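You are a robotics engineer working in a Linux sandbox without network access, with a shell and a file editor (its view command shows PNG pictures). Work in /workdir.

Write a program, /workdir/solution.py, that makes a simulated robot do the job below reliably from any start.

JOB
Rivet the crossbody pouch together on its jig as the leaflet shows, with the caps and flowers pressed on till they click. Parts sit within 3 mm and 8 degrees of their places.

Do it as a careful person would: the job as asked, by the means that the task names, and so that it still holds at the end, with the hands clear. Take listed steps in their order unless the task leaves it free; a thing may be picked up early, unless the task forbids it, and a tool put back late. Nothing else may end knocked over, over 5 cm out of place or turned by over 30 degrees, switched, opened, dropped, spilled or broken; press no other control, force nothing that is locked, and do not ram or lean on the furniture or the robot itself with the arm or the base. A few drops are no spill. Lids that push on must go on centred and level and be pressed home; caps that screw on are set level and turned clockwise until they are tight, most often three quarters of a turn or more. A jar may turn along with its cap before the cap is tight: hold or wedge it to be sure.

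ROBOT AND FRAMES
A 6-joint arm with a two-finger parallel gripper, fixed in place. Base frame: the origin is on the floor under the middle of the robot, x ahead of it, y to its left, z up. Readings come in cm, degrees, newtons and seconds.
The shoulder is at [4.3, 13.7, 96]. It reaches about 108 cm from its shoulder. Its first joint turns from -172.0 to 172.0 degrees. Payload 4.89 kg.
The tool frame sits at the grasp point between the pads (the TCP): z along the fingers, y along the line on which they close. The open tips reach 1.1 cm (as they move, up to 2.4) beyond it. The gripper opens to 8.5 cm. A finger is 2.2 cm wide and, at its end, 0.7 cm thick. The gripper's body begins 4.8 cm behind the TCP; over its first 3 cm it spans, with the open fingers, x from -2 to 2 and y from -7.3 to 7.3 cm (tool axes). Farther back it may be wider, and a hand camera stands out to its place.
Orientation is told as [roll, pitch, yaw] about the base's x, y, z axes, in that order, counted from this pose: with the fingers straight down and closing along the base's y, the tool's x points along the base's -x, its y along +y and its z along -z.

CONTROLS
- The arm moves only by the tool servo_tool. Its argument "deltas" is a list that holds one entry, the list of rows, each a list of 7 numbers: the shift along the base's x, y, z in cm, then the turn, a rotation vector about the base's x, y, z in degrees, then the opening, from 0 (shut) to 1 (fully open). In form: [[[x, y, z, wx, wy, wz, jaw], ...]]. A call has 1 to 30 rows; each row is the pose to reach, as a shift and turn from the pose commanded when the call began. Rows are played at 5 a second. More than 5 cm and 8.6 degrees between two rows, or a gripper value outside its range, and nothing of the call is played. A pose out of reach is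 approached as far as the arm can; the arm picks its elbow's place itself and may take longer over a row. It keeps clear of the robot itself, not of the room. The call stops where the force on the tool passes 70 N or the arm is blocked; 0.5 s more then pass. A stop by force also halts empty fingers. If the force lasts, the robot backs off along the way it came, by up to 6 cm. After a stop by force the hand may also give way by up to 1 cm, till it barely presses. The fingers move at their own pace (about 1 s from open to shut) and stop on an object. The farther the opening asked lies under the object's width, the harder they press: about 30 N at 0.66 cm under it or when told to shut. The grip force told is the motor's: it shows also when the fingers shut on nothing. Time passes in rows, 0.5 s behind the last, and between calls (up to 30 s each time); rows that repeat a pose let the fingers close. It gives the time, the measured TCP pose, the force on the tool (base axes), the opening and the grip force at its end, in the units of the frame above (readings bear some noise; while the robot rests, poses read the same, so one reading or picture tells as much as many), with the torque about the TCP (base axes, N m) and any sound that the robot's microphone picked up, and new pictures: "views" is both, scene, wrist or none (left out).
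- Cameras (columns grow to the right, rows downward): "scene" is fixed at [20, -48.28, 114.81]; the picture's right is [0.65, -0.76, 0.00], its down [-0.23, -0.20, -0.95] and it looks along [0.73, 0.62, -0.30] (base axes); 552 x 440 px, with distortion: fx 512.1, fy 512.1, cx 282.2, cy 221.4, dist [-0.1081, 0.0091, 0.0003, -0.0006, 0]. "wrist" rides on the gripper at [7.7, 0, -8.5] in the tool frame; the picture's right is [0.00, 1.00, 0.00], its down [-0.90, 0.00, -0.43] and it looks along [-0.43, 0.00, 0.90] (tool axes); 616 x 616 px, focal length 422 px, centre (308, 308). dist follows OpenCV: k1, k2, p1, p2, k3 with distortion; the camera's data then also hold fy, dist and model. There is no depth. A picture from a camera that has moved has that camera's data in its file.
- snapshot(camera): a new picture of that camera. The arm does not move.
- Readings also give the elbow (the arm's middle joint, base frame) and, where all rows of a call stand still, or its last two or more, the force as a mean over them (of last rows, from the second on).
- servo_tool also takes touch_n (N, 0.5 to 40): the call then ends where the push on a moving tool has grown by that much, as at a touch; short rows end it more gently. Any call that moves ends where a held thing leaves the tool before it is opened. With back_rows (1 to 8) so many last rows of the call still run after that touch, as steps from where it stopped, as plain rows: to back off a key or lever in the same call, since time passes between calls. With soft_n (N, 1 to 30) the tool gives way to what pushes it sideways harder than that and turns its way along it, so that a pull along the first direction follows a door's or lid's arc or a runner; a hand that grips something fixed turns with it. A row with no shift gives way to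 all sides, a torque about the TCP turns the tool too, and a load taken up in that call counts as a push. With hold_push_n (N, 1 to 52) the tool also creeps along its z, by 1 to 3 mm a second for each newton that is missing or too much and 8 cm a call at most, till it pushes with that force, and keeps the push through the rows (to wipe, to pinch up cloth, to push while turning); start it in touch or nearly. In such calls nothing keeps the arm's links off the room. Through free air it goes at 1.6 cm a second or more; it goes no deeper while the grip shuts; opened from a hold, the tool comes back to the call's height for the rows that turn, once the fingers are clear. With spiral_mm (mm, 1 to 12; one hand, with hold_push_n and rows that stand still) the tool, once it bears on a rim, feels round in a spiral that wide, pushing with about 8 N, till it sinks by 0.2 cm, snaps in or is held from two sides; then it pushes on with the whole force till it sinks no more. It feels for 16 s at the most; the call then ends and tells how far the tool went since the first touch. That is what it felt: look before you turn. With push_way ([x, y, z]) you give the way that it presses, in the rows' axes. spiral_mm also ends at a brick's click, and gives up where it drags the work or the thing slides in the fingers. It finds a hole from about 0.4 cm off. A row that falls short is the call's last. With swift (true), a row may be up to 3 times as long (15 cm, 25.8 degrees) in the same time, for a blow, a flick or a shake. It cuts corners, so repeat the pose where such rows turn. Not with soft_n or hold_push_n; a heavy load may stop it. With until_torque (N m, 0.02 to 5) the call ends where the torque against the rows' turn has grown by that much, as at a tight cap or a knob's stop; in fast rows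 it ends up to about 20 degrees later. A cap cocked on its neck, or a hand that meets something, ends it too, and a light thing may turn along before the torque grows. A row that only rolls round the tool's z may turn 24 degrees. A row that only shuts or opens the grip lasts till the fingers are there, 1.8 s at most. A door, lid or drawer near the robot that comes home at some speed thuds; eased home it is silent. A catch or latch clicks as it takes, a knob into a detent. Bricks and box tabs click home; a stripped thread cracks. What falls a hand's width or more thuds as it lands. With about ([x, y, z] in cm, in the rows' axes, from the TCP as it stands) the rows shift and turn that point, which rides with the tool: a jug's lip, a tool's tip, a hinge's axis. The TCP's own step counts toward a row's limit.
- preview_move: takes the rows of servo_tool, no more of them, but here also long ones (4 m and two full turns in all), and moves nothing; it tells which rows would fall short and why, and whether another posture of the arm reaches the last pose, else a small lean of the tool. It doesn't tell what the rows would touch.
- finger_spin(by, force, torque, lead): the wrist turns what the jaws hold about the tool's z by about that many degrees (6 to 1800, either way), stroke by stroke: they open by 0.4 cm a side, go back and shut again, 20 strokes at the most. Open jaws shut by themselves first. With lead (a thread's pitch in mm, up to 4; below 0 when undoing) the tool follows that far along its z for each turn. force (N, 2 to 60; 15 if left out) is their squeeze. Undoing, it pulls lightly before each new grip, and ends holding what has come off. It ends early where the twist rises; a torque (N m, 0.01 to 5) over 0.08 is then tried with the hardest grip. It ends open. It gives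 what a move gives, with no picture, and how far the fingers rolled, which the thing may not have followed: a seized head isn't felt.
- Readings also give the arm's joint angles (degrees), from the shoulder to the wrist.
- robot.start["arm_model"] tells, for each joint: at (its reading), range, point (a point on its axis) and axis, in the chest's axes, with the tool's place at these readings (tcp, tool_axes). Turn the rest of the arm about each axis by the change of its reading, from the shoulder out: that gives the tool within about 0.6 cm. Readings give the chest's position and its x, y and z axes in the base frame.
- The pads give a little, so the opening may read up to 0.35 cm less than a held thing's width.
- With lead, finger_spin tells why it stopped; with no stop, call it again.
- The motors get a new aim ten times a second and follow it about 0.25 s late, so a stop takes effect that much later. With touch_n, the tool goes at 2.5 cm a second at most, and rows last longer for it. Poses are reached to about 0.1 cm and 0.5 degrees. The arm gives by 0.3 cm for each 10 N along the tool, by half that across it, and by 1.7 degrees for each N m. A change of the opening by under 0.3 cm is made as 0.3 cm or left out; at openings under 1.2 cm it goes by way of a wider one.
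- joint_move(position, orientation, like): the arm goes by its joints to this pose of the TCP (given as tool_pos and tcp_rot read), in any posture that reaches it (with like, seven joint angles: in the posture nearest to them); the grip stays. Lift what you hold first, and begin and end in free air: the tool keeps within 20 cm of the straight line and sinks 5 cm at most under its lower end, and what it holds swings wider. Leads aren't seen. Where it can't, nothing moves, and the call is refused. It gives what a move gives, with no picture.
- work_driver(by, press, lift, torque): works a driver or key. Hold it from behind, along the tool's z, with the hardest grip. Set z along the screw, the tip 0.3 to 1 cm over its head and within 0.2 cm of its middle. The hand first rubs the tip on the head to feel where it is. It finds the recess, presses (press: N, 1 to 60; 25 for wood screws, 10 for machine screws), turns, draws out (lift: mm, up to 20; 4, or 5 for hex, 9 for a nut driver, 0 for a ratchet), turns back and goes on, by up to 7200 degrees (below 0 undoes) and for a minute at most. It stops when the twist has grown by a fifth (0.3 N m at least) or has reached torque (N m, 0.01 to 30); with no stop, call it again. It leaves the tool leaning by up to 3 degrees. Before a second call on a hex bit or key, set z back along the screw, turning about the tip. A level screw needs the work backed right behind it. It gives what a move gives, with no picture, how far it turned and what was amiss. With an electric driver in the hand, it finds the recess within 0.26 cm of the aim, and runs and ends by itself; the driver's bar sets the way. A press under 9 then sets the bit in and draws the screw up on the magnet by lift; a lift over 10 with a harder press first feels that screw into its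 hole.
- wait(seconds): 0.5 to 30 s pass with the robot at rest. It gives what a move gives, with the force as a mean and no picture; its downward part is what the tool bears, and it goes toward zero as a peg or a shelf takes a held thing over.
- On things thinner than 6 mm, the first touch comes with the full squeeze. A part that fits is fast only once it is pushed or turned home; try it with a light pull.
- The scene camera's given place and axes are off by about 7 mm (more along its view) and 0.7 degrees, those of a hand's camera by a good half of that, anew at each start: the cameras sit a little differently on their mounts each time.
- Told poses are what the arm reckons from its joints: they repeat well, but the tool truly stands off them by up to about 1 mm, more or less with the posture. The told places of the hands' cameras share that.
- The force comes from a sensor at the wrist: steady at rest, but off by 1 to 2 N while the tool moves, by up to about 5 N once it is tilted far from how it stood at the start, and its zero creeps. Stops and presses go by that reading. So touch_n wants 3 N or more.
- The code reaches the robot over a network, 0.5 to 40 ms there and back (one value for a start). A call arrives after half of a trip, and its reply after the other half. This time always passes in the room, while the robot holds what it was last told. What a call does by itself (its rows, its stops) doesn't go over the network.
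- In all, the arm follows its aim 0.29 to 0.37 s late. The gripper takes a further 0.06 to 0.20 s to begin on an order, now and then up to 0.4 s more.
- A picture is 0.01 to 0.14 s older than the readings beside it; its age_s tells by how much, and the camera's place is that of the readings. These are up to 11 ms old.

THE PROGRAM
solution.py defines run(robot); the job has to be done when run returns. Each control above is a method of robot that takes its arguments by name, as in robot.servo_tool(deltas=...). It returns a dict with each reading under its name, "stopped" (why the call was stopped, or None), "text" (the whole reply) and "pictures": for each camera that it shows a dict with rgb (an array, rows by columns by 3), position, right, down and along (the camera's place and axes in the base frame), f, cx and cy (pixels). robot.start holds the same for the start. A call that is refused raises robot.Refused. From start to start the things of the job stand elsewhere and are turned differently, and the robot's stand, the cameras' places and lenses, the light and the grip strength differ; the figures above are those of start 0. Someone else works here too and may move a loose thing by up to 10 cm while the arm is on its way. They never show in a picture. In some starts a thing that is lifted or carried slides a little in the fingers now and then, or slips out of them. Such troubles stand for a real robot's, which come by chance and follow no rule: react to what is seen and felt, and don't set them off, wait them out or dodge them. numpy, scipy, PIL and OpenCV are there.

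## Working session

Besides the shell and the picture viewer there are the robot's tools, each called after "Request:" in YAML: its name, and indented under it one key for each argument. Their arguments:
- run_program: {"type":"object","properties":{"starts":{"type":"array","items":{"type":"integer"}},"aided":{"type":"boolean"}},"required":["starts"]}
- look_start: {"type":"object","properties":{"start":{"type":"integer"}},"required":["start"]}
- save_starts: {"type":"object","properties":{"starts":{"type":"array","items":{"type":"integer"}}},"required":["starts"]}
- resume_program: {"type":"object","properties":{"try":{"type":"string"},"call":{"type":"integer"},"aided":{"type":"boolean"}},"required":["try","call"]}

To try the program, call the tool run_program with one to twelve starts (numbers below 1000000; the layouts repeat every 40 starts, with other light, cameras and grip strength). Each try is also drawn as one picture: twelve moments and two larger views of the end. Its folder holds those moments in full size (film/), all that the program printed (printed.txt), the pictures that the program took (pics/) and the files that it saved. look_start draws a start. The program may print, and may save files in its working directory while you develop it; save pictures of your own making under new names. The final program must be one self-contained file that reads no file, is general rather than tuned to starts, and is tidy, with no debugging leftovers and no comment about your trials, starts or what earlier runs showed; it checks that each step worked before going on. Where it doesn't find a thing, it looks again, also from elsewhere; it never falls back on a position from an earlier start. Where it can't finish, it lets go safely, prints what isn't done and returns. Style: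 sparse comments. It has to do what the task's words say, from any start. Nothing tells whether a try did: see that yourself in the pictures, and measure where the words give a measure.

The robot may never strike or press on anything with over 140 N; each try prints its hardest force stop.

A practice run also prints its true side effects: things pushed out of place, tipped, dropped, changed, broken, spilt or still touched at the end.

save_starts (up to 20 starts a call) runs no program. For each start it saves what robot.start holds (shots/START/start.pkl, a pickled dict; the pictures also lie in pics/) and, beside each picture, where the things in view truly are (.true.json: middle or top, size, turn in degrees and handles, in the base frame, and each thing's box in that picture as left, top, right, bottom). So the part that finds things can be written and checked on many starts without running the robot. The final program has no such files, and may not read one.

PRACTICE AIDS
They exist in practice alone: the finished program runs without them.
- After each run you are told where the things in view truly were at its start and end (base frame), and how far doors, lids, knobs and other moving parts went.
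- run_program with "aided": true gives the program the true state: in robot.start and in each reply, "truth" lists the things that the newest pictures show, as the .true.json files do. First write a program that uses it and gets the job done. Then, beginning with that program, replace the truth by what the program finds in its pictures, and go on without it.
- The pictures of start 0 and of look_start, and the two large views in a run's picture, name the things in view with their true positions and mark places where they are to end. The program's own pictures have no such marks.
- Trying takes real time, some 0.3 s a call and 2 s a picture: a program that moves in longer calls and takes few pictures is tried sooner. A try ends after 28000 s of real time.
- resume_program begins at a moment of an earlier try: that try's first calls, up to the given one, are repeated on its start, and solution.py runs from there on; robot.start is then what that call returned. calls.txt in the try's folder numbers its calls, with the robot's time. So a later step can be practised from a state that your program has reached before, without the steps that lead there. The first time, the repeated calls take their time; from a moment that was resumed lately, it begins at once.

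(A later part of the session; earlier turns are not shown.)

```bash
cd /workdir && wc -l src/*.py && cat src/g_job.py
```

```text
   76 src/a_geom.py
  173 src/b_shapes.py
  220 src/c_vision.py
  239 src/d_find.py
  113 src/e_arm.py
  248 src/f_look.py
  534 src/g_job.py
 1603 total
PROBES = np.vstack([np.zeros(3), circle(0.11, 0, n=6)[[3, 0, 2, 5, 4, 1]],
                    circle(0.21, 0, n=10)[[5, 0, 6, 1, 4, 9, 7, 2, 3, 8]]])
AROUND = (0, 30, -30, 60, -60, 90, -90, 120, -120, 150, -150, 180)


class Grip:
    """How the pads take a part: their lowest corner stands low over its foot and back from the
    point. They open to gape and shut on width, or on as little as least. They may end short
    of the depth that a sure hold needs."""

    def __init__(self, point, low, back, width, gape, headings=AROUND, least=None, short=0.0):
        self.point, self.low, self.back = np.array([*point, 0.0]), low, back
        self.width, self.gape, self.headings = width, gape, headings
        self.least, self.short = least or width - 0.3, short

    def tool(self, pose, yaw, lean):
        R, side = leaning(yaw, lean), np.sign(lean)
        corner = self.point + UP * self.low - turn([0, 0, yaw]) @ [side * self.back, 0, 0]
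        return pose * Pose(corner - R @ [side * PAD_HALF, 0, tip_reach(self.width)], R)

    def clearance(self, relief, tool):
        return relief.clearance(tool, self.gape, max(self.width, 1.3))


GRIPS = {POST: Grip((0, 0), 0.45, 0.5, 0.48, 2.0), CAP: Grip((0, 0), 0.22, 0.45, 1.18, 2.3),
         TAB: Grip((2.85, 0), 0.28, 0.45, 1.05, 1.45, (90, -90)),
         **{part: Grip((0, 0), 0.12, 0.95, 2.15, 3.8, (0, 60, -60, 120, -120, 180)) for part in STUDS},
         **{part: Grip(part.centre[:2], 0.33, 0.45, 1.58, 3.0) for part in PANELS}}
BY_RING = Grip((3.3, 0), 0.15, 0.45, 2.85, 3.7, (0, 180))
BY_STEM = Grip((-0.8, 0), 0.11, 0.45, 0.48, 1.6)
RIGHTING = Grip((0, 0), 0.11, 0.0, 1.18, 2.3)
TURNING_OVER = Grip((0, 0), 0.11, -0.3, 2.15, 3.8)
BY_RIM = Grip((0, 0), 0.25, 1.1, 0.85, 1.6)
FELT_FREE, FELT_TOUCH, FELT_SQUEEZE = 3.45, 2.5, 1.6
WAIST = 0.58
DROOP = 3.0


def hang_of(part, grip):
    """How far a held part may reach below the fingertips. A panel can droop from its knob."""
    return grip.low + DROOP * (part in PANELS)


def grips_round(found, frame):
    """Grips that enclose a small part however it lies, with their headings and leans."""
    points = frame.inverse()(found.pose(found.part.solid))
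    yaws = sorted(range(-180, 180, 15), key=lambda yaw: abs(wrap(yaw, 90)))
    for lean, yaw in itertools.product((LEAN, 1, -LEAN, 8, -8, 30, -30), yaws):
        along, across, _ = turn([0, 0, yaw]).T
        if found.part in STUDS and 0.25 < abs(frame.R @ across @ found.pose.R[:, 2]) < 0.85:
            continue  # pinched aslant, a flower tips up
        ends = points[[np.argmin(points @ across), np.argmax(points @ across)]]
        width, span = round(float((ends[1] - ends[0]) @ across), 1), abs((ends[1] - ends[0]) @ along) / 2
        for back, play in itertools.product((0.35, 0.7, 1.1, 1.5, 1.85), (1.0, 0.4)):
            short = max(0.0, 0.31 + (back + span) * np.tan(np.radians(abs(lean))) - ends[:, 2].min())
            if width < 3.4 and span + 0.2 < back < 2 * PAD_HALF - span - 0.2 and short < 0.65:
                yield Grip(ends.mean(axis=0)[:2], 0.11, back, width, width + play, least=0.3, short=short), yaw, lean


class Job(Lookout):
    def __init__(self, robot):
        super().__init__(robot)
        self.lead = np.array([-0.06, 0.0, 0.0])
        self.load = None
        self.unsure = False
        self.barred = []
        self.tried = collections.Counter()

    def can_pick(self, grip, pick, relief, slack):
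        return (all(self.arm.reaches(pick.raised(up), slack) for up in (0, 3)) and grip.clearance(relief, pick) > 0.02
                and (pick * self.mount).t[2] > self.jig.t[2] + 1
                and not any(np.linalg.norm(pick.t - p.t) < 0.4 and pick.angle_to(p) < 9 for p in self.barred))

    def plan(self, found, seat):
        """The tool pose that takes a part so that it can go straight to its seat, leaning no more
        than the reach needs, and the part's pose as it is taken."""
        part, grip, arm = found.part, GRIPS[found.part], self.arm
        if found.pose.slant > (12 if part in PANELS else 3.5):
            return None
        poses = [found.pose]
        if part in (POST, CAP, *STUDS):
            nearest = seat.yaw + (wrap(found.pose.yaw - seat.yaw, 60) if part in STUDS else 0)
            poses = [Pose(found.pose.t, yaw=nearest + yaw) for yaw in grip.headings]
        yaws = (0, 12, 24, -12, -24, 45, -45) if part in PANELS else (0,)
        relief = self.relief(self.things)
        for slack, lean, yaw in itertools.product((0.9, 0.4, 0.1), np.arange(LEAN, 48, 2.0), yaws):
            place = grip.tool(seat, self.jig.yaw - seat.yaw + yaw, lean)
            for pose in poses if arm.reaches(place.raised(3), slack) and arm.reaches(place, slack) else ():
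                pick = pose * seat.inverse() * place
                if self.can_pick(grip, pick, relief, slack):
                    print("plan", part.name, slack, lean, yaw, round(pose.yaw), round(grip.clearance(relief, pick), 2))  #DEV
                    return pick, pose
        return None

    def pinch(self, part, grip, pick, pose):
        """Comes down from above, shuts the fingers and lifts. The part's pose in the tool's frame is kept."""
        arm = self.arm
        self.load = part, grip, pick.inverse() * pose
        arm.move(pick.raised(1.0), pick, step=0.5, touch_n=6)
        if arm.tool.t[2] > pick.t[2] + 0.15:
            self.barred.append(pick)
            raise Trouble("something is in the fingers' way")
        arm.grip(FELT_SQUEEZE * (part in STUDS and grip.width > 2))
        held = arm.tool.inverse() * pose
        held.t[1] -= held(grip.point)[1]
        self.load = part, grip, held
        print("grip", part.name, arm.opening, arm.reply["grasp_force"], arm.tool.t - pick.t, arm.force, arm.reply["joint angles"][3])  #DEV
        if not grip.least < arm.opening < grip.width + 0.3:
            arm.grip(grip.gape)
            raise Trouble(f"the fingers missed the {part.name}")
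        arm.held_width = arm.opening
        arm.move(arm.aim.raised(1.6), step=0.6)
        if part in PANELS and pose.slant > 1.5:
            lifted = arm.aim.raised(min(0.25 * pose.slant, 4))
            arm.move(lifted, lifted.turned(turn([0, 0, pose.yaw]) @ pose.R.T, (lifted * held)(grip.point)), step=1.0)

    def take(self, found, seat):
        """Picks up a part so that it can be seated. Where that can't be done, moves it to a better place."""
        part, grip = found.part, GRIPS[found.part]
        plan = self.plan(found, seat)
        if not plan or part is BACK and self.over_jig(found):
            self.rescue(found)
            return False
        self.load = part, grip, plan[0].inverse() * plan[1]
        self.travel(plan[0].raised(3.0), opening=grip.gape, look=True)
        close = refit(self.view().without(self.things), found, 0.5)
        log_fit("close", close, found.pose)  #DEV
        if not seen_well(close):
            partly_hidden = found.examined and close.share > 0.25 and apart(close.place, found.place) < 0.25
            if not partly_hidden:
                self.barred.append(plan[0])
                raise Trouble(f"the {part.name} is not where it was")
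            close = found
        plan = self.plan(close, seat)
        if not plan:
            self.rescue(close)
            return False
        if plan[0].angle_to(self.arm.aim) > 8 or apart(plan[0].t, self.arm.aim.t) > 0.5:
            self.arm.move(plan[0].raised(3.0))
        self.pinch(part, grip, *plan)
        return True

    def over_jig(self, found):
        return found.part in PANELS and abs(self.jig.inverse()(found.place)[1]) < 11.5

    def rescues(self, found):
        """Ways to take a part that lies awkwardly: grip, its frame, tool heading and lean, and the
        turn that stands it up."""
        part, pose = found.part, found.pose
        if pose.slant > 50 and part not in PANELS:
            foot = pose(UP * (0.18 if part is POST else 0.38) if part in (POST, CAP) else part.middle)
            frame = Pose([*foot[:2], pose(part.solid)[:, 2].min()], yaw=heading(-pose.R[:, 2]))
            for yaw in ((0,) if pose.slant < 150 else AROUND) if part in (POST, CAP) else ():
                if abs(wrap(frame.yaw + yaw - self.jig.yaw)) < 100:
                    yield RIGHTING, frame * Pose(yaw=yaw), 180, -52, min(pose.slant, 97)
            for yaw, lean in ((180, 1), (0, -1)) if part is POST and 90 < pose.slant < 120 else ():
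                yield BY_STEM, frame, yaw, lean, 0
            for yaw in (0, 60, -60) if part in STUDS and pose.slant > 150 else ():
                facing = self.jig.yaw + wrap(pose.yaw - self.jig.yaw, 60) + yaw
                yield TURNING_OVER, Pose(frame.t, yaw=facing), 180, -60, 108
        else:
            frame = Pose(found.place - part.middle, yaw=pose.yaw) if part in (POST, CAP) else pose
            grips = [GRIPS[part], BY_RING] if part is TAB else [GRIPS[part]]
            for lean, grip in itertools.product((LEAN, 8, 28, 38, 46, -30, -42), grips):
                for yaw in sorted(grip.headings, key=lambda h: abs(wrap(h + frame.yaw - self.jig.yaw))):
                    if lean <= LEAN or abs(wrap(yaw + frame.yaw - self.jig.yaw)) < 60:
                        yield grip, frame, yaw, lean, 0
        if part not in PANELS:
            yield from ((grip, frame, yaw, lean, 0) for grip, yaw, lean in grips_round(found, frame))

    def rescue(self, found):
        part, relief = found.part, self.relief(self.things)
        ways = [(self.tried[part, grip.width, yaw, lean] + 4 * (up + grip.short), up, grip, frame, yaw, lean, flip)
                for (grip, frame, yaw, lean, flip), up in itertools.product(self.rescues(found), (0.0, 0.15, 0.3))]
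        for _, up, grip, frame, yaw, lean, flip in sorted(ways, key=lambda way: way[0]):
            pick = grip.tool(frame, yaw, lean).raised(up)
            if self.can_pick(grip, pick, relief, 0.1):
                put = self.parking(part, grip, pick.inverse() * frame, flip, found.pose.slant > 50)
                if put:
                    print("RESCUE", part.name, (grip.width, grip.back, round(grip.short, 2)), up, yaw, lean, flip, "to", self.jig.inverse()(put.t))  #DEV
                    self.load = part, grip, pick.inverse() * frame
                    self.tried[part, grip.width, yaw, lean] += 1
                    self.travel(pick.raised(3.0), opening=grip.gape)
                    self.pinch(part, grip, pick, frame)
                    self.tried.clear()
                    self.park(put)
                    return
        if self.refusals(found) > 2:
            raise Unfinished(f"a {part.name} lies where the fingers cannot take it")
        print("NOGRIP", part.name, self.jig.inverse()(found.place), found.pose.slant)  #DEV
        self.awkward.append((part, found.place))
        if found.examined and not self.make_room(found) and part not in PANELS:
            self.drag(found)
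        self.look_again(part, found.place)

    def make_room(self, found):
        """Draws a tray nearer if a part on it is out of reach, or aside if a part is hemmed in between it
        and the jig. Returns whether it did."""
        side = 1 if self.jig.inverse()(found.place)[1] > 0 else -1
        if side not in self.trays:
            return False
        rim = self.trays[side] * Pose((0, -side * (MAT_SIZE[1] / 2 + 0.4), 0))
        outside = -side * rim.inverse()(found.place)[1]
        handle = found.pose(found.part.centre)
        if outside < 0 and self.arm.slack(Pose(handle + UP, leaning(heading(handle - self.arm.base), 40))) < 1:
            way = -rim.R[:, 0] * 3.5
        elif 0 < outside < 5 and found.part not in PANELS:
            way = rim.R[:, 1] * side * np.clip(15.3 - abs(self.jig.inverse()(rim.t)[1]), 0, 3)
        else:
            return False
        relief = self.relief(self.things + [(found.part, found.pose)])
        tools = [BY_RIM.tool(rim * Pose((x, 0, 0)), 0, 1) for x in (0, -1.5, 1.5, -3, 3, -4.5, 4.5, -6, -7.5)]
        tool = next((tool for tool in tools if self.can_pick(BY_RIM, tool, relief, 0.5)), None)
        if not tool or np.linalg.norm(way) < 0.5 or apart(self.trays[side].t + way, self.tray_homes[side]) > 4.2:
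            return False
        print("SWEEP", way, self.jig.inverse()(tool.t))  #DEV
        self.travel(tool.raised(1.5), opening=BY_RIM.gape)
        if self.arm.move(tool, step=0.4, touch_n=5):
            self.arm.grip(0.0)
            self.arm.move(tool.shifted(way), step=0.3, touch_n=15)
            print("  swept", self.jig.inverse()(self.arm.tool.t), self.arm.force, self.arm.opening)  #DEV
            self.arm.grip(BY_RIM.gape)
        self.arm.move(self.arm.aim.raised(2.5), step=0.8)
        self.loose = [f for f in self.loose if side * self.jig.inverse()(f.place)[1] < 10]
        self.survey(side)
        return True

    def drag(self, found):
        """Draws a hemmed-in part toward open ground under a light push of the shut fingertips."""
        relief, heights = self.relief(self.things), found.pose(found.part.solid)[:, 2]
        ground = found.place + np.vstack([circle(radius, 0) for radius in (0.5, 1.5, 2.5)])
        way = min(circle(1.0, 0, n=12),
                  key=lambda way: np.maximum(relief(np.array([ground + way, ground + 2 * way])), heights.min()).mean())
        tools = [self.tips_on(np.r_[found.place[:2], heights.max()] + share * way) for share in (0, 0.3, 0.6)]
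        tool = next((tool for tool in tools if relief.clearance(tool.raised(-0.1), 0.0) > 0), None)
        print("DRAG", way, tool and tool.t)  #DEV
        if tool:
            self.travel(tool.raised(1.0), opening=0.0)
            self.arm.move(tool.raised(-0.5), step=0.15, touch_n=3)
            start = self.arm.aim
            print("  touched", self.arm.tool.t - tool.t, self.arm.force)  #DEV
            self.arm.play([start.shifted(way * max(far, 0)) for far in np.arange(-1, 2.3, 0.2)], hold_push_n=4)
            print("  dragged", self.arm.tool.t - tool.t, self.arm.force)  #DEV
            self.arm.move(self.arm.aim.raised(2.5), step=0.8)

    def parking(self, part, grip, held, flip=0, fallen=False):
        """The tool pose that sets a held part down on a free place in a tray."""
        relief, here = self.relief(self.things), (self.arm.tool * held).t
        corners = part.solid[:, :2]
        margin = 0.3 if part in PANELS else 1.5 if part is TAB else 2.5
        footprint = np.vstack([box(*np.linspace(corners.min(0) - room, corners.max(0) + room, count).T, (0,))
                               for room, count in ((margin, 16), (margin + 3, 6 if part in PANELS else 0)) if count])
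        facing = 90 - heading(held.inverse().R[:, 1])
        yaws = (0,) if part in PANELS else (-90, 90, 0, 180) if part is TAB else (
            (-60, 60, -90, 90) if fallen and not flip else [facing + yaw for yaw in AROUND])
        for yaw in yaws if self.trays else ():
            options = []
            for tray in self.trays.values():
                rest = tray * Pose(yaw=yaw) * Pose(-part.middle * [1, 1, 0])
                shifts = box(np.arange(-7, 6, 0.4), np.arange(-11, 11.1, 0.8), (0,))
                bumps = np.mean(np.abs(relief(rest(footprint) + (shifts @ tray.R.T)[:, None]) - self.mat_level), axis=1)
                costs = 2000 * bumps + 2 * shifts[:, 0] + np.linalg.norm(rest.t + shifts @ tray.R.T - here, axis=1)
                options.append((costs.min(), rest.shifted(tray.R @ shifts[np.argmin(costs)])))
            rest = min(options, key=lambda option: option[0])[1]
            put = rest.turned(turn(rest.R[:, 1] * flip), rest(UP * WAIST)) * held.inverse()
            put = put.raised(part.radius - WAIST if flip else 0)
            put = put.raised(max(0.0, 0.08 - grip.clearance(relief, put)))
            if self.arm.reaches(put, 0.1) and self.arm.reaches(put.raised(3), 0.1):
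                return put
        return None

    def park(self, put):
        part, grip, held = self.load
        self.travel(put.raised(0.8), hang=hang_of(part, grip) + (1.4 if part in STUDS else 0.4), step=2.5)
        self.arm.move(put.raised(0.03), step=0.25, touch_n=4)
        self.let_go()
        self.look_again(part, (put * held)(part.middle))

    def let_go(self):
        part, grip, _ = self.load
        self.arm.grip(max(FELT_FREE * (part in STUDS), min(grip.width + 0.7, grip.gape)))
        self.arm.move(self.arm.aim.raised(2.5), step=0.8, look=True)

    def in_hand(self, view):
        """Fits the held part, which may have turned between the pads. Returns the fit and the part's pose."""
        part, _, held = self.load
        expected, axes = view.tool * held, turn([0, 0, heading(view.tool.R[:, 1]) - 90])
        spread = (0.15, 0.1, 0.08, 1, 3, 2) if part in PANELS else (0.15, 0.04, 0.03, 0.5, 1, 4 if part in STUDS else 1)
        droops = range(0, 25, 6) if part in PANELS else (0,)
        yaws = range(-28, 29, 4) if part in PANELS or part in STUDS else (0,)
        options = []
        for droop, yaw in sorted(itertools.product(droops, yaws), key=lambda pair: pair[0] + 2 * abs(pair[1])):
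            twist = Pose(part.centre, turn([0, -droop, 0]) @ turn([0, 0, yaw])) * Pose(-part.centre)
            if part in STUDS:
                found = fit(view, part.squashed(view.opening / 2.95, yaw), expected, spread, 0.35, axes)
                options.append((found, found.pose * twist))
            else:
                found = fit(view, part, expected * twist, spread, 0.35, axes)
                options.append((found, found.pose))
            if found.share > 0.9:
                break
        return max(options, key=lambda option: option[0].share + option[0].snug)

    def carry(self, step, height):
        """Carries the held part to a height over its seat and sees how it is held. Returns the view without it."""
        part, grip, held = self.load
        way = [(step.seat * held.inverse()).raised(height)]
        u, v, z = self.jig.inverse()(self.arm.aim.t)
        if part not in PANELS and abs(v) > 12:
            way.insert(0, Pose(self.jig([np.clip(u, -1, 9), 9 * np.sign(v), z]), way[0].R))
        self.travel(*way, hang=hang_of(part, grip), step=2.5, look=True)
        view = self.view()
        found, pose = self.in_hand(view)
        log_fit("hand", found, view.tool * held); print("  twist", wrap(pose.yaw - (view.tool * held).yaw), found.snug)  #DEV
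        if max(found.shares[:2]) < 0.5:
            raise Trouble(f"the {part.name} is not held as it should be")
        self.load = part, grip, view.tool.inverse() * pose
        goal = step.seat * self.load[2].inverse()
        shift = np.linalg.norm(pose(grip.point) - (view.tool * held)(grip.point))
        slid = shift > (0.25 if part in STUDS else 0.15) or pose.slant > 4
        clear = self.relief(self.seated).clearance(goal.raised(step.rest), grip.width) > -0.05
        if slid and part not in PANELS or goal.angle_to(way[-1]) > 5 and not (clear and self.arm.reaches(goal, 0.1)):
            raise Trouble(f"the {part.name} has slid in the fingers")
        return view.without([(found.part, found.pose)])

    def true_seat(self, view, step):
        if step.mark:
            spread = (0.15, 0.15, 0.01, 0.02, 0.02, 1 if step.mark is POCKET_FACE else 0.02)
            found = fit(view, step.mark, step.mark_at, spread, 0.25)
            log_fit("mark", found, step.mark_at)  #DEV
            seat = found.pose * step.mark_at.inverse() * step.seat
            if found.share > 0.6 and found.counts[0] > 10 and apart(seat.t, step.seat.t) < 0.3:
                return seat
        return step.seat

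    def lower(self, step, held, seat):
        """Lowers the held part onto its seat, feeling about while something is in its way."""
        arm, part = self.arm, step.part
        rest = step.rest + 0.22 * (part in STUDS)  # a squeezed flower's hole is too narrow to go right down
        blocked_at = 0.0
        for offset in PROBES:
            entry = max(step.entry, blocked_at)
            goal = (seat * held.inverse()).shifted(offset + self.lead * (part is POST or part in STUDS))
            start, depth = goal.raised(entry + 0.2), max(entry - 0.45, rest)
            arm.move(start, step=0.4)
            arm.settle(start, held(part.holes), 0.07 if part in PANELS else 0.045)
            miss = arm.tool.t - goal.t  #DEV
            arm.move(arm.aim.raised(depth - entry - 0.25), step=0.15)
            print("  probe", offset, miss, arm.tool.t - goal.t, turn_of(arm.tool.R @ goal.R.T), arm.force)  #DEV
            height = arm.tool.t[2] - goal.t[2]
            if height < max(depth + 0.12, blocked_at - 0.17):
                if depth > rest:
                    arm.move(arm.aim.raised(rest - depth + 0.05), step=0.2, touch_n=7)
                    print("  laid", arm.tool.t - goal.t, turn_of(arm.tool.R @ goal.R.T), arm.force)  #DEV
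                if part is POST and not self.unsure:
                    self.lead = self.lead + 0.3 * offset
                return
            blocked_at = max(blocked_at, height)
        arm.move(start, step=0.4)
        raise Trouble(f"the {step.name} will not go in")

    def push(self, limit):
        """Pushes down, harder by degrees, until a click is heard or the force passes limit."""
        arm = self.arm
        start, clicks = arm.aim, arm.clicks
        way = turn([0, 0, arm.bearing(start)]) @ [-0.08, 0, -1]  # the arm gives outward under the load
        for depth in (1.1, 1.5, 1.9, 2.4):
            if arm.clicks > clicks or arm.force[2] > limit:
                break
            arm.move(start.shifted(way * depth), step=0.2)
            print("  push", depth, arm.tool.t - start.t, arm.force)  #DEV
        arm.move(start, step=0.4)
        return arm.clicks > clicks

    def tips_on(self, point):
        """The tool pose that sets the shut fingertips on a point, as upright as the reach allows."""
        for lean in range(0, 40, 6):
            R = leaning(self.jig.yaw, lean)
            tool = Pose(point - R @ [PAD_HALF * (lean > 0), 0, tip_reach(0)], R)
            if self.arm.reaches(tool.raised(1.0)):
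                break
        return tool

    def press(self, part, pose):
        """Presses a part home with the shut fingertips."""
        arm, goal = self.arm, self.tips_on(pose([0, 0, part.height]))
        self.travel(goal.raised(1.0), opening=0.0)
        arm.settle(goal.raised(1.0), np.zeros((1, 3)), 0.08)
        arm.move(goal, step=0.3)
        print("  tips", arm.tool.t - goal.t, arm.force)  #DEV
        clicked = self.push(27)
        arm.move(arm.aim.raised(2.0), step=0.8)
        return clicked

    def sitting(self, view, part, seat):
        """The pose of a part that is seen to sit on its seat, or None. A flower may be turned on its stud."""
        spread = (0.2, 0.2, *{POST: (0.02, 8, 8, 0.1), CAP: (0.05, 3, 3, 0.1)}.get(part, (0.1, 2, 2, 4)))
        yaws, play, twist = ((0, 20, -20), 0.4, 45) if part in STUDS else ((0,), 0.25, 5.5)
        found = max((fit(view, part, seat * Pose(yaw=yaw), spread, 0.3) for yaw in yaws), key=lambda f: f.snug)
        log_fit("after", found, seat)  #DEV
        off = found.pose.t - seat.t
        square = found.pose.slant < (1.3 if part in PANELS else 6.5) and abs(wrap(found.pose.yaw - seat.yaw)) < twist
        sits = seen_well(found) and square and np.hypot(*off[:2]) < play and abs(off[2]) < 0.18
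        if not sits: print("BAD", f"v{_n[0]}", part.name, off, found.pose.slant, wrap(found.pose.yaw - seat.yaw), found.shares[:2])  #DEV
        return found.pose if sits else None

    def confirm(self, part, seat, view):
        """The pose of a seated part, from this view or else from a closer one."""
        return (self.sitting(view, part, seat)
                or self.sitting(self.look_at(seat(part.middle), 18 if part in PANELS else 11, slope=40), part, seat))

    def straighten(self, part, pose, seat):
        """Turns a flower on its stud. Lifted off again, it might take the pouch along."""
        for _ in range(3):
            askew = pose and wrap(pose.yaw - seat.yaw, 60)
            if not askew or abs(askew) < 4:
                break
            print("NOTE straighten", askew)  #DEV
            tool = GRIPS[part].tool(Pose(pose.t, yaw=seat.yaw + askew), 0, LEAN)
            self.travel(tool.raised(1.5), opening=FELT_FREE)
            self.arm.move(tool, step=0.4, touch_n=5)
            self.arm.grip(FELT_TOUCH)
            print("  light grip", self.arm.opening, self.arm.reply["grasp_force"], self.arm.force)  #DEV
            self.arm.move(self.arm.aim.turned(turn([0, 0, -askew]), pose.t))
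            self.let_go()
            pose = self.confirm(part, seat, self.view())
        return pose

    def audit(self):
        """Makes sure that the posts and tabs that nothing holds yet are still in place."""
        done = [step.part for step in self.steps if step.done]
        unheld = {POST: BACK not in done, TAB: done.count(CAP) < 2}
        open_steps = [step for step in self.steps if step.done and unheld.get(step.part)]
        self.unsure = False
        if open_steps:
            view = self.look_at(np.mean([s.seat.t for s in open_steps], axis=0), 15, slope=36)
            for step in open_steps:
                if not self.confirm(step.part, step.seat, view):
                    step.done = False
                    self.look_again(step.part, step.seat.t)

    def inspect(self):
        """Draws the hand clear and looks over the finished pouch."""
        view = self.look_at(self.jig([8, 0, 0]), 17)
        for step in self.steps:
            if step.part in (TAB, CAP, *STUDS):
                step.done = bool(self.confirm(step.part, step.seat, view))
        if not all(step.done for step in self.steps):
            raise Unfinished("the last look does not show everything in its place")

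    def attempt(self, step):
        part = step.part
        found = self.find(part, step.seat.t)
        under = found.place + 0.7 * (found.pose(part.solid) - found.place)
        relief = self.relief([(f.part, f.pose) for f in self.loose if f is not found and f.part in PANELS])
        if not found.examined and np.abs(relief(under) - self.mat_level).max() > 0.05:
            self.examine(family_of(part), found.place)
            return
        self.loose.remove(found)
        if not self.take(found, step.seat):
            return
        if part in PANELS:
            self.carry(step, CARRY + DROOP - step.seat.t[2] + self.jig.t[2])
        seat = self.true_seat(self.carry(step, step.entry + 0.7), step)
        self.lower(step, self.load[2], seat)
        snaps = part is CAP or part in STUDS
        step.done = part is CAP and self.push(17)
        self.let_go()
        pose = step.done or self.confirm(part, seat.raised(step.rest * snaps), self.view())
        if part in STUDS:
            pose = self.straighten(part, pose, seat.raised(step.rest))
        step.done = bool(step.done or pose and (not snaps or self.press(part, pose)))
        if not step.done:
            self.unsure = True
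            self.look_again(part, seat(part.middle))

    def recover(self):
        """Sets down what the fingers hold, or looks for what they have lost."""
        self.unsure = True
        if self.load:
            part, grip, held = self.load
            put = self.arm.held_width and self.parking(part, grip, held)
            if put:
                self.park(put)
            else:
                spot = (self.arm.tool * held)(part.middle)
                self.release()
                self.look_again(part, spot)

    def release(self):
        """Sets a held part down where it is, and lifts the hand clear."""
        if self.arm.held_width:
            self.arm.held_width = None
            self.arm.move(self.arm.aim.raised(-6.0), step=0.4, touch_n=4)
            self.arm.grip(self.load[1].gape)
        self.arm.move(self.arm.aim.raised(3.0), step=1.0)

    def work(self):
        self.locate_jig()
        attempts, trouble = collections.Counter(), False
        while not all(step.done for step in self.steps):
            step = next(step for step in self.steps if not step.done)
            attempts[step] += 1
            if attempts[step] > 24:
                raise Unfinished(f"the {step.name} would not go into its place")
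            if not trouble: log_state(self)  #DEV
            try:
                if trouble:
                    self.recover()
                trouble, self.load = False, None
                if self.unsure and not any(self.over_jig(f) for f in self.loose):
                    self.audit()
                else:
                    self.attempt(step)
                    self.unsure |= step.done and step.name in ("post 6", "right tab")
            except Trouble as reason:
                print("TROUBLE", step.name, reason, f"v{_n[0]}", self.jig.inverse()(self.arm.tool.t), self.arm.opening)  #DEV
                print(f"{step.name.capitalize()}: {reason}. Trying again.")
                trouble = True
        self.inspect()


def run(robot):
    job = Job(robot) if 'RESUME' not in globals() else resume_job(robot)
    try:
        job.work()
    except Exception as reason:
        import traceback; print("NO", traceback.format_exc()[-700:]) if not isinstance(reason, Unfinished) else 0  #DEV
        left = [step.name for step in job.steps if not step.done] if job.steps else ["the whole job"]
        print(f"Not done: {', '.join(left) or 'the last look'} ({reason}).")
        with contextlib.suppress(robot.Refused):
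            job.release()
    else:
        print("Done: the pouch is riveted together.")
```

```bash
cd /workdir && cat off.py && cat /tmp/r.py; ls runs/052_start70 | head -50
```

```text
import pickle,glob,sys
OFFLINE=True
src=''.join(open(f).read() for f in sorted(glob.glob('/workdir/src/**.py')))
exec(src+open('/workdir/dev_tail.py').read())
np.set_printoptions(precision=3,suppress=True,linewidth=170)
def load(p): return pickle.load(open(p,'rb'))
def axes_of(pc):
    u,_,v=np.linalg.svd(np.c_[pc['right'],pc['down'],pc['along']]); return u@v
M0=np.c_[[0,1,0],[-.9028,0,-.4305],[-.4305,0,.9028]]; u,_,v=np.linalg.svd(M0); M0=u@v
def tool_of(pc): return Pose(pc['tool_pos'],axes_of(pc)@M0.T)
def mount_of(x): return Pose(np.array([7.7,0,-8.5])+x[:3],M0@turn(x[3:6]))
def overlay(view,items,centre=None,h=60,n=480,fingers=False):
    uv=view.middle if centre is None else view.project(centre); k=n/(2*h)
    M=np.array([[-k,0,n/2+k*uv[0]],[0,-k,n/2+k*uv[1]]])
    im=cv2.warpAffine(np.uint8(np.clip(view.picture['rgb'],0,255)),M,(n,n),flags=cv2.INTER_CUBIC)
    for edges,pose in items:
        for e in edges:
            P,N=outline(view,pose,e)
            for q in view.project(pose(P))@M[:,:2].T+M[:,2]: cv2.circle(im,(int(q[0]*8),int(q[1]*8)),5,(255,0,255) if e.measure!='magenta' else (0,255,255),-1,cv2.LINE_AA,3)
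    if fingers:
        for p in finger_shapes(view.opening):
            q=hull_of(view,view.tool,p)[1]@M[:,:2].T+M[:,2]; cv2.polylines(im,[np.int32(q*8)],True,(0,255,0),1,cv2.LINE_AA,3)
    return im
def sheet(T,cols,path='/tmp/a.png'):
    while len(T)%cols: T.append(np.zeros_like(T[0]))
    cv2.imwrite(path,np.vstack([np.hstack(T[i:i+cols]) for i in range(0,len(T),cols)])[:,:,::-1])
def lv(run,n):
    d=load(glob.glob(f'/workdir/runs/{run}*/v{n:03d}.pkl'.replace('/*/','/'))[0] if glob.glob(f'/workdir/runs/{run}*/v{n:03d}.pkl'.replace('/*/','/')) else glob.glob(f'/workdir/runs/{run}*/**/v{n:03d}.pkl',recursive=True)[0])
    pic=dict(d['pic']); pic['rgb']=cv2.imdecode(d['png'],cv2.IMREAD_UNCHANGED)
    v=View(pic,Pose(*d['tool']),Pose(*d['mount']),d['opening'],d['balance'])
    j=Job.__new__(Job); j.jig=d['jig'] and Pose(*d['jig']); P={p.name:p for p in (POST,CAP,TAB,YELLOW,PINK,BACK,TALL,SHORT)}
    j.loose=[]; j.barred=[]; j.tried=collections.Counter(); j.awkward=[]; j.trays={}; j.mount=Pose(*d['mount']); j.steps=list(leaflet(j.jig)) if j.jig else []
    for s_ in j.steps[:len(d['seated'])]: s_.done=True
    if 'state' in d: j.__dict__.update(_rich(d['state']))
    v.job=j
    return v
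def whole(v,items=(),n=616): return overlay(v,items,None,308,n)
exec(open('off.py').read())
j=Job.__new__(Job); j.__dict__.update(_rich(load('runs/051_start30/state097.pkl')['state']))
j.steps=list(leaflet(j.jig))
for s in j.steps[:6]: s.done=True
k=_rich(load('runs/051_start30/state103.pkl')['state']); j.loose=k['loose']; j.trays=k['trays']
f=j.known(BACK)[0]; j.loose.remove(f); rel=j.relief(j.things); g=GRIPS[BACK]; arm=j.arm
print('knob',f.pose(BACK.centre),'stretch',arm.stretch,'hand',arm.hand,'base',arm.base,'side',arm.side,'crank',arm.crank,'tray',j.trays[1].t)
seat=j.steps[6].seat
for lean in (38,42,46,50,54,58,62):
    for yaw in (12,24,36):
        p=g.tool(f.pose,yaw,lean); q=g.tool(seat,yaw,lean)
        print(lean,yaw,'slack %.2f %.2f'%(arm.slack(p),arm.slack(p.raised(3))),'clear %.2f'%g.clearance(rel,p),'cam %.1f'%((p*j.mount).t[2]-j.jig.t[2]),'| place slack %.2f'%arm.slack(q),'clear %.2f'%j.relief(j.seated).clearance(q,3.0),'cam',np.round(j.jig.inverse()((q*j.mount).t),1))
calls.txt
film
film.png
log.txt
pics
printed.txt
solution.py
state009.pkl
state020.pkl
state030.pkl
state039.pkl
state048.pkl
state057.pkl
state066.pkl
state067.pkl
state073.pkl
state078.pkl
state087.pkl
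state098.pkl
state110.pkl
state121.pkl
state133.pkl
state143.pkl
state144.pkl
state155.pkl
state166.pkl
state177.pkl
state188.pkl
state199.pkl
state211.pkl
state225.pkl
v001.pkl
v002.pkl
v003.pkl
v004.pkl
v005.pkl
v006.pkl
v007.pkl
v008.pkl
v009.pkl
v010.pkl
v011.pkl
v012.pkl
v013.pkl
v014.pkl
v015.pkl
v016.pkl
v017.pkl
v018.pkl
v019.pkl
```

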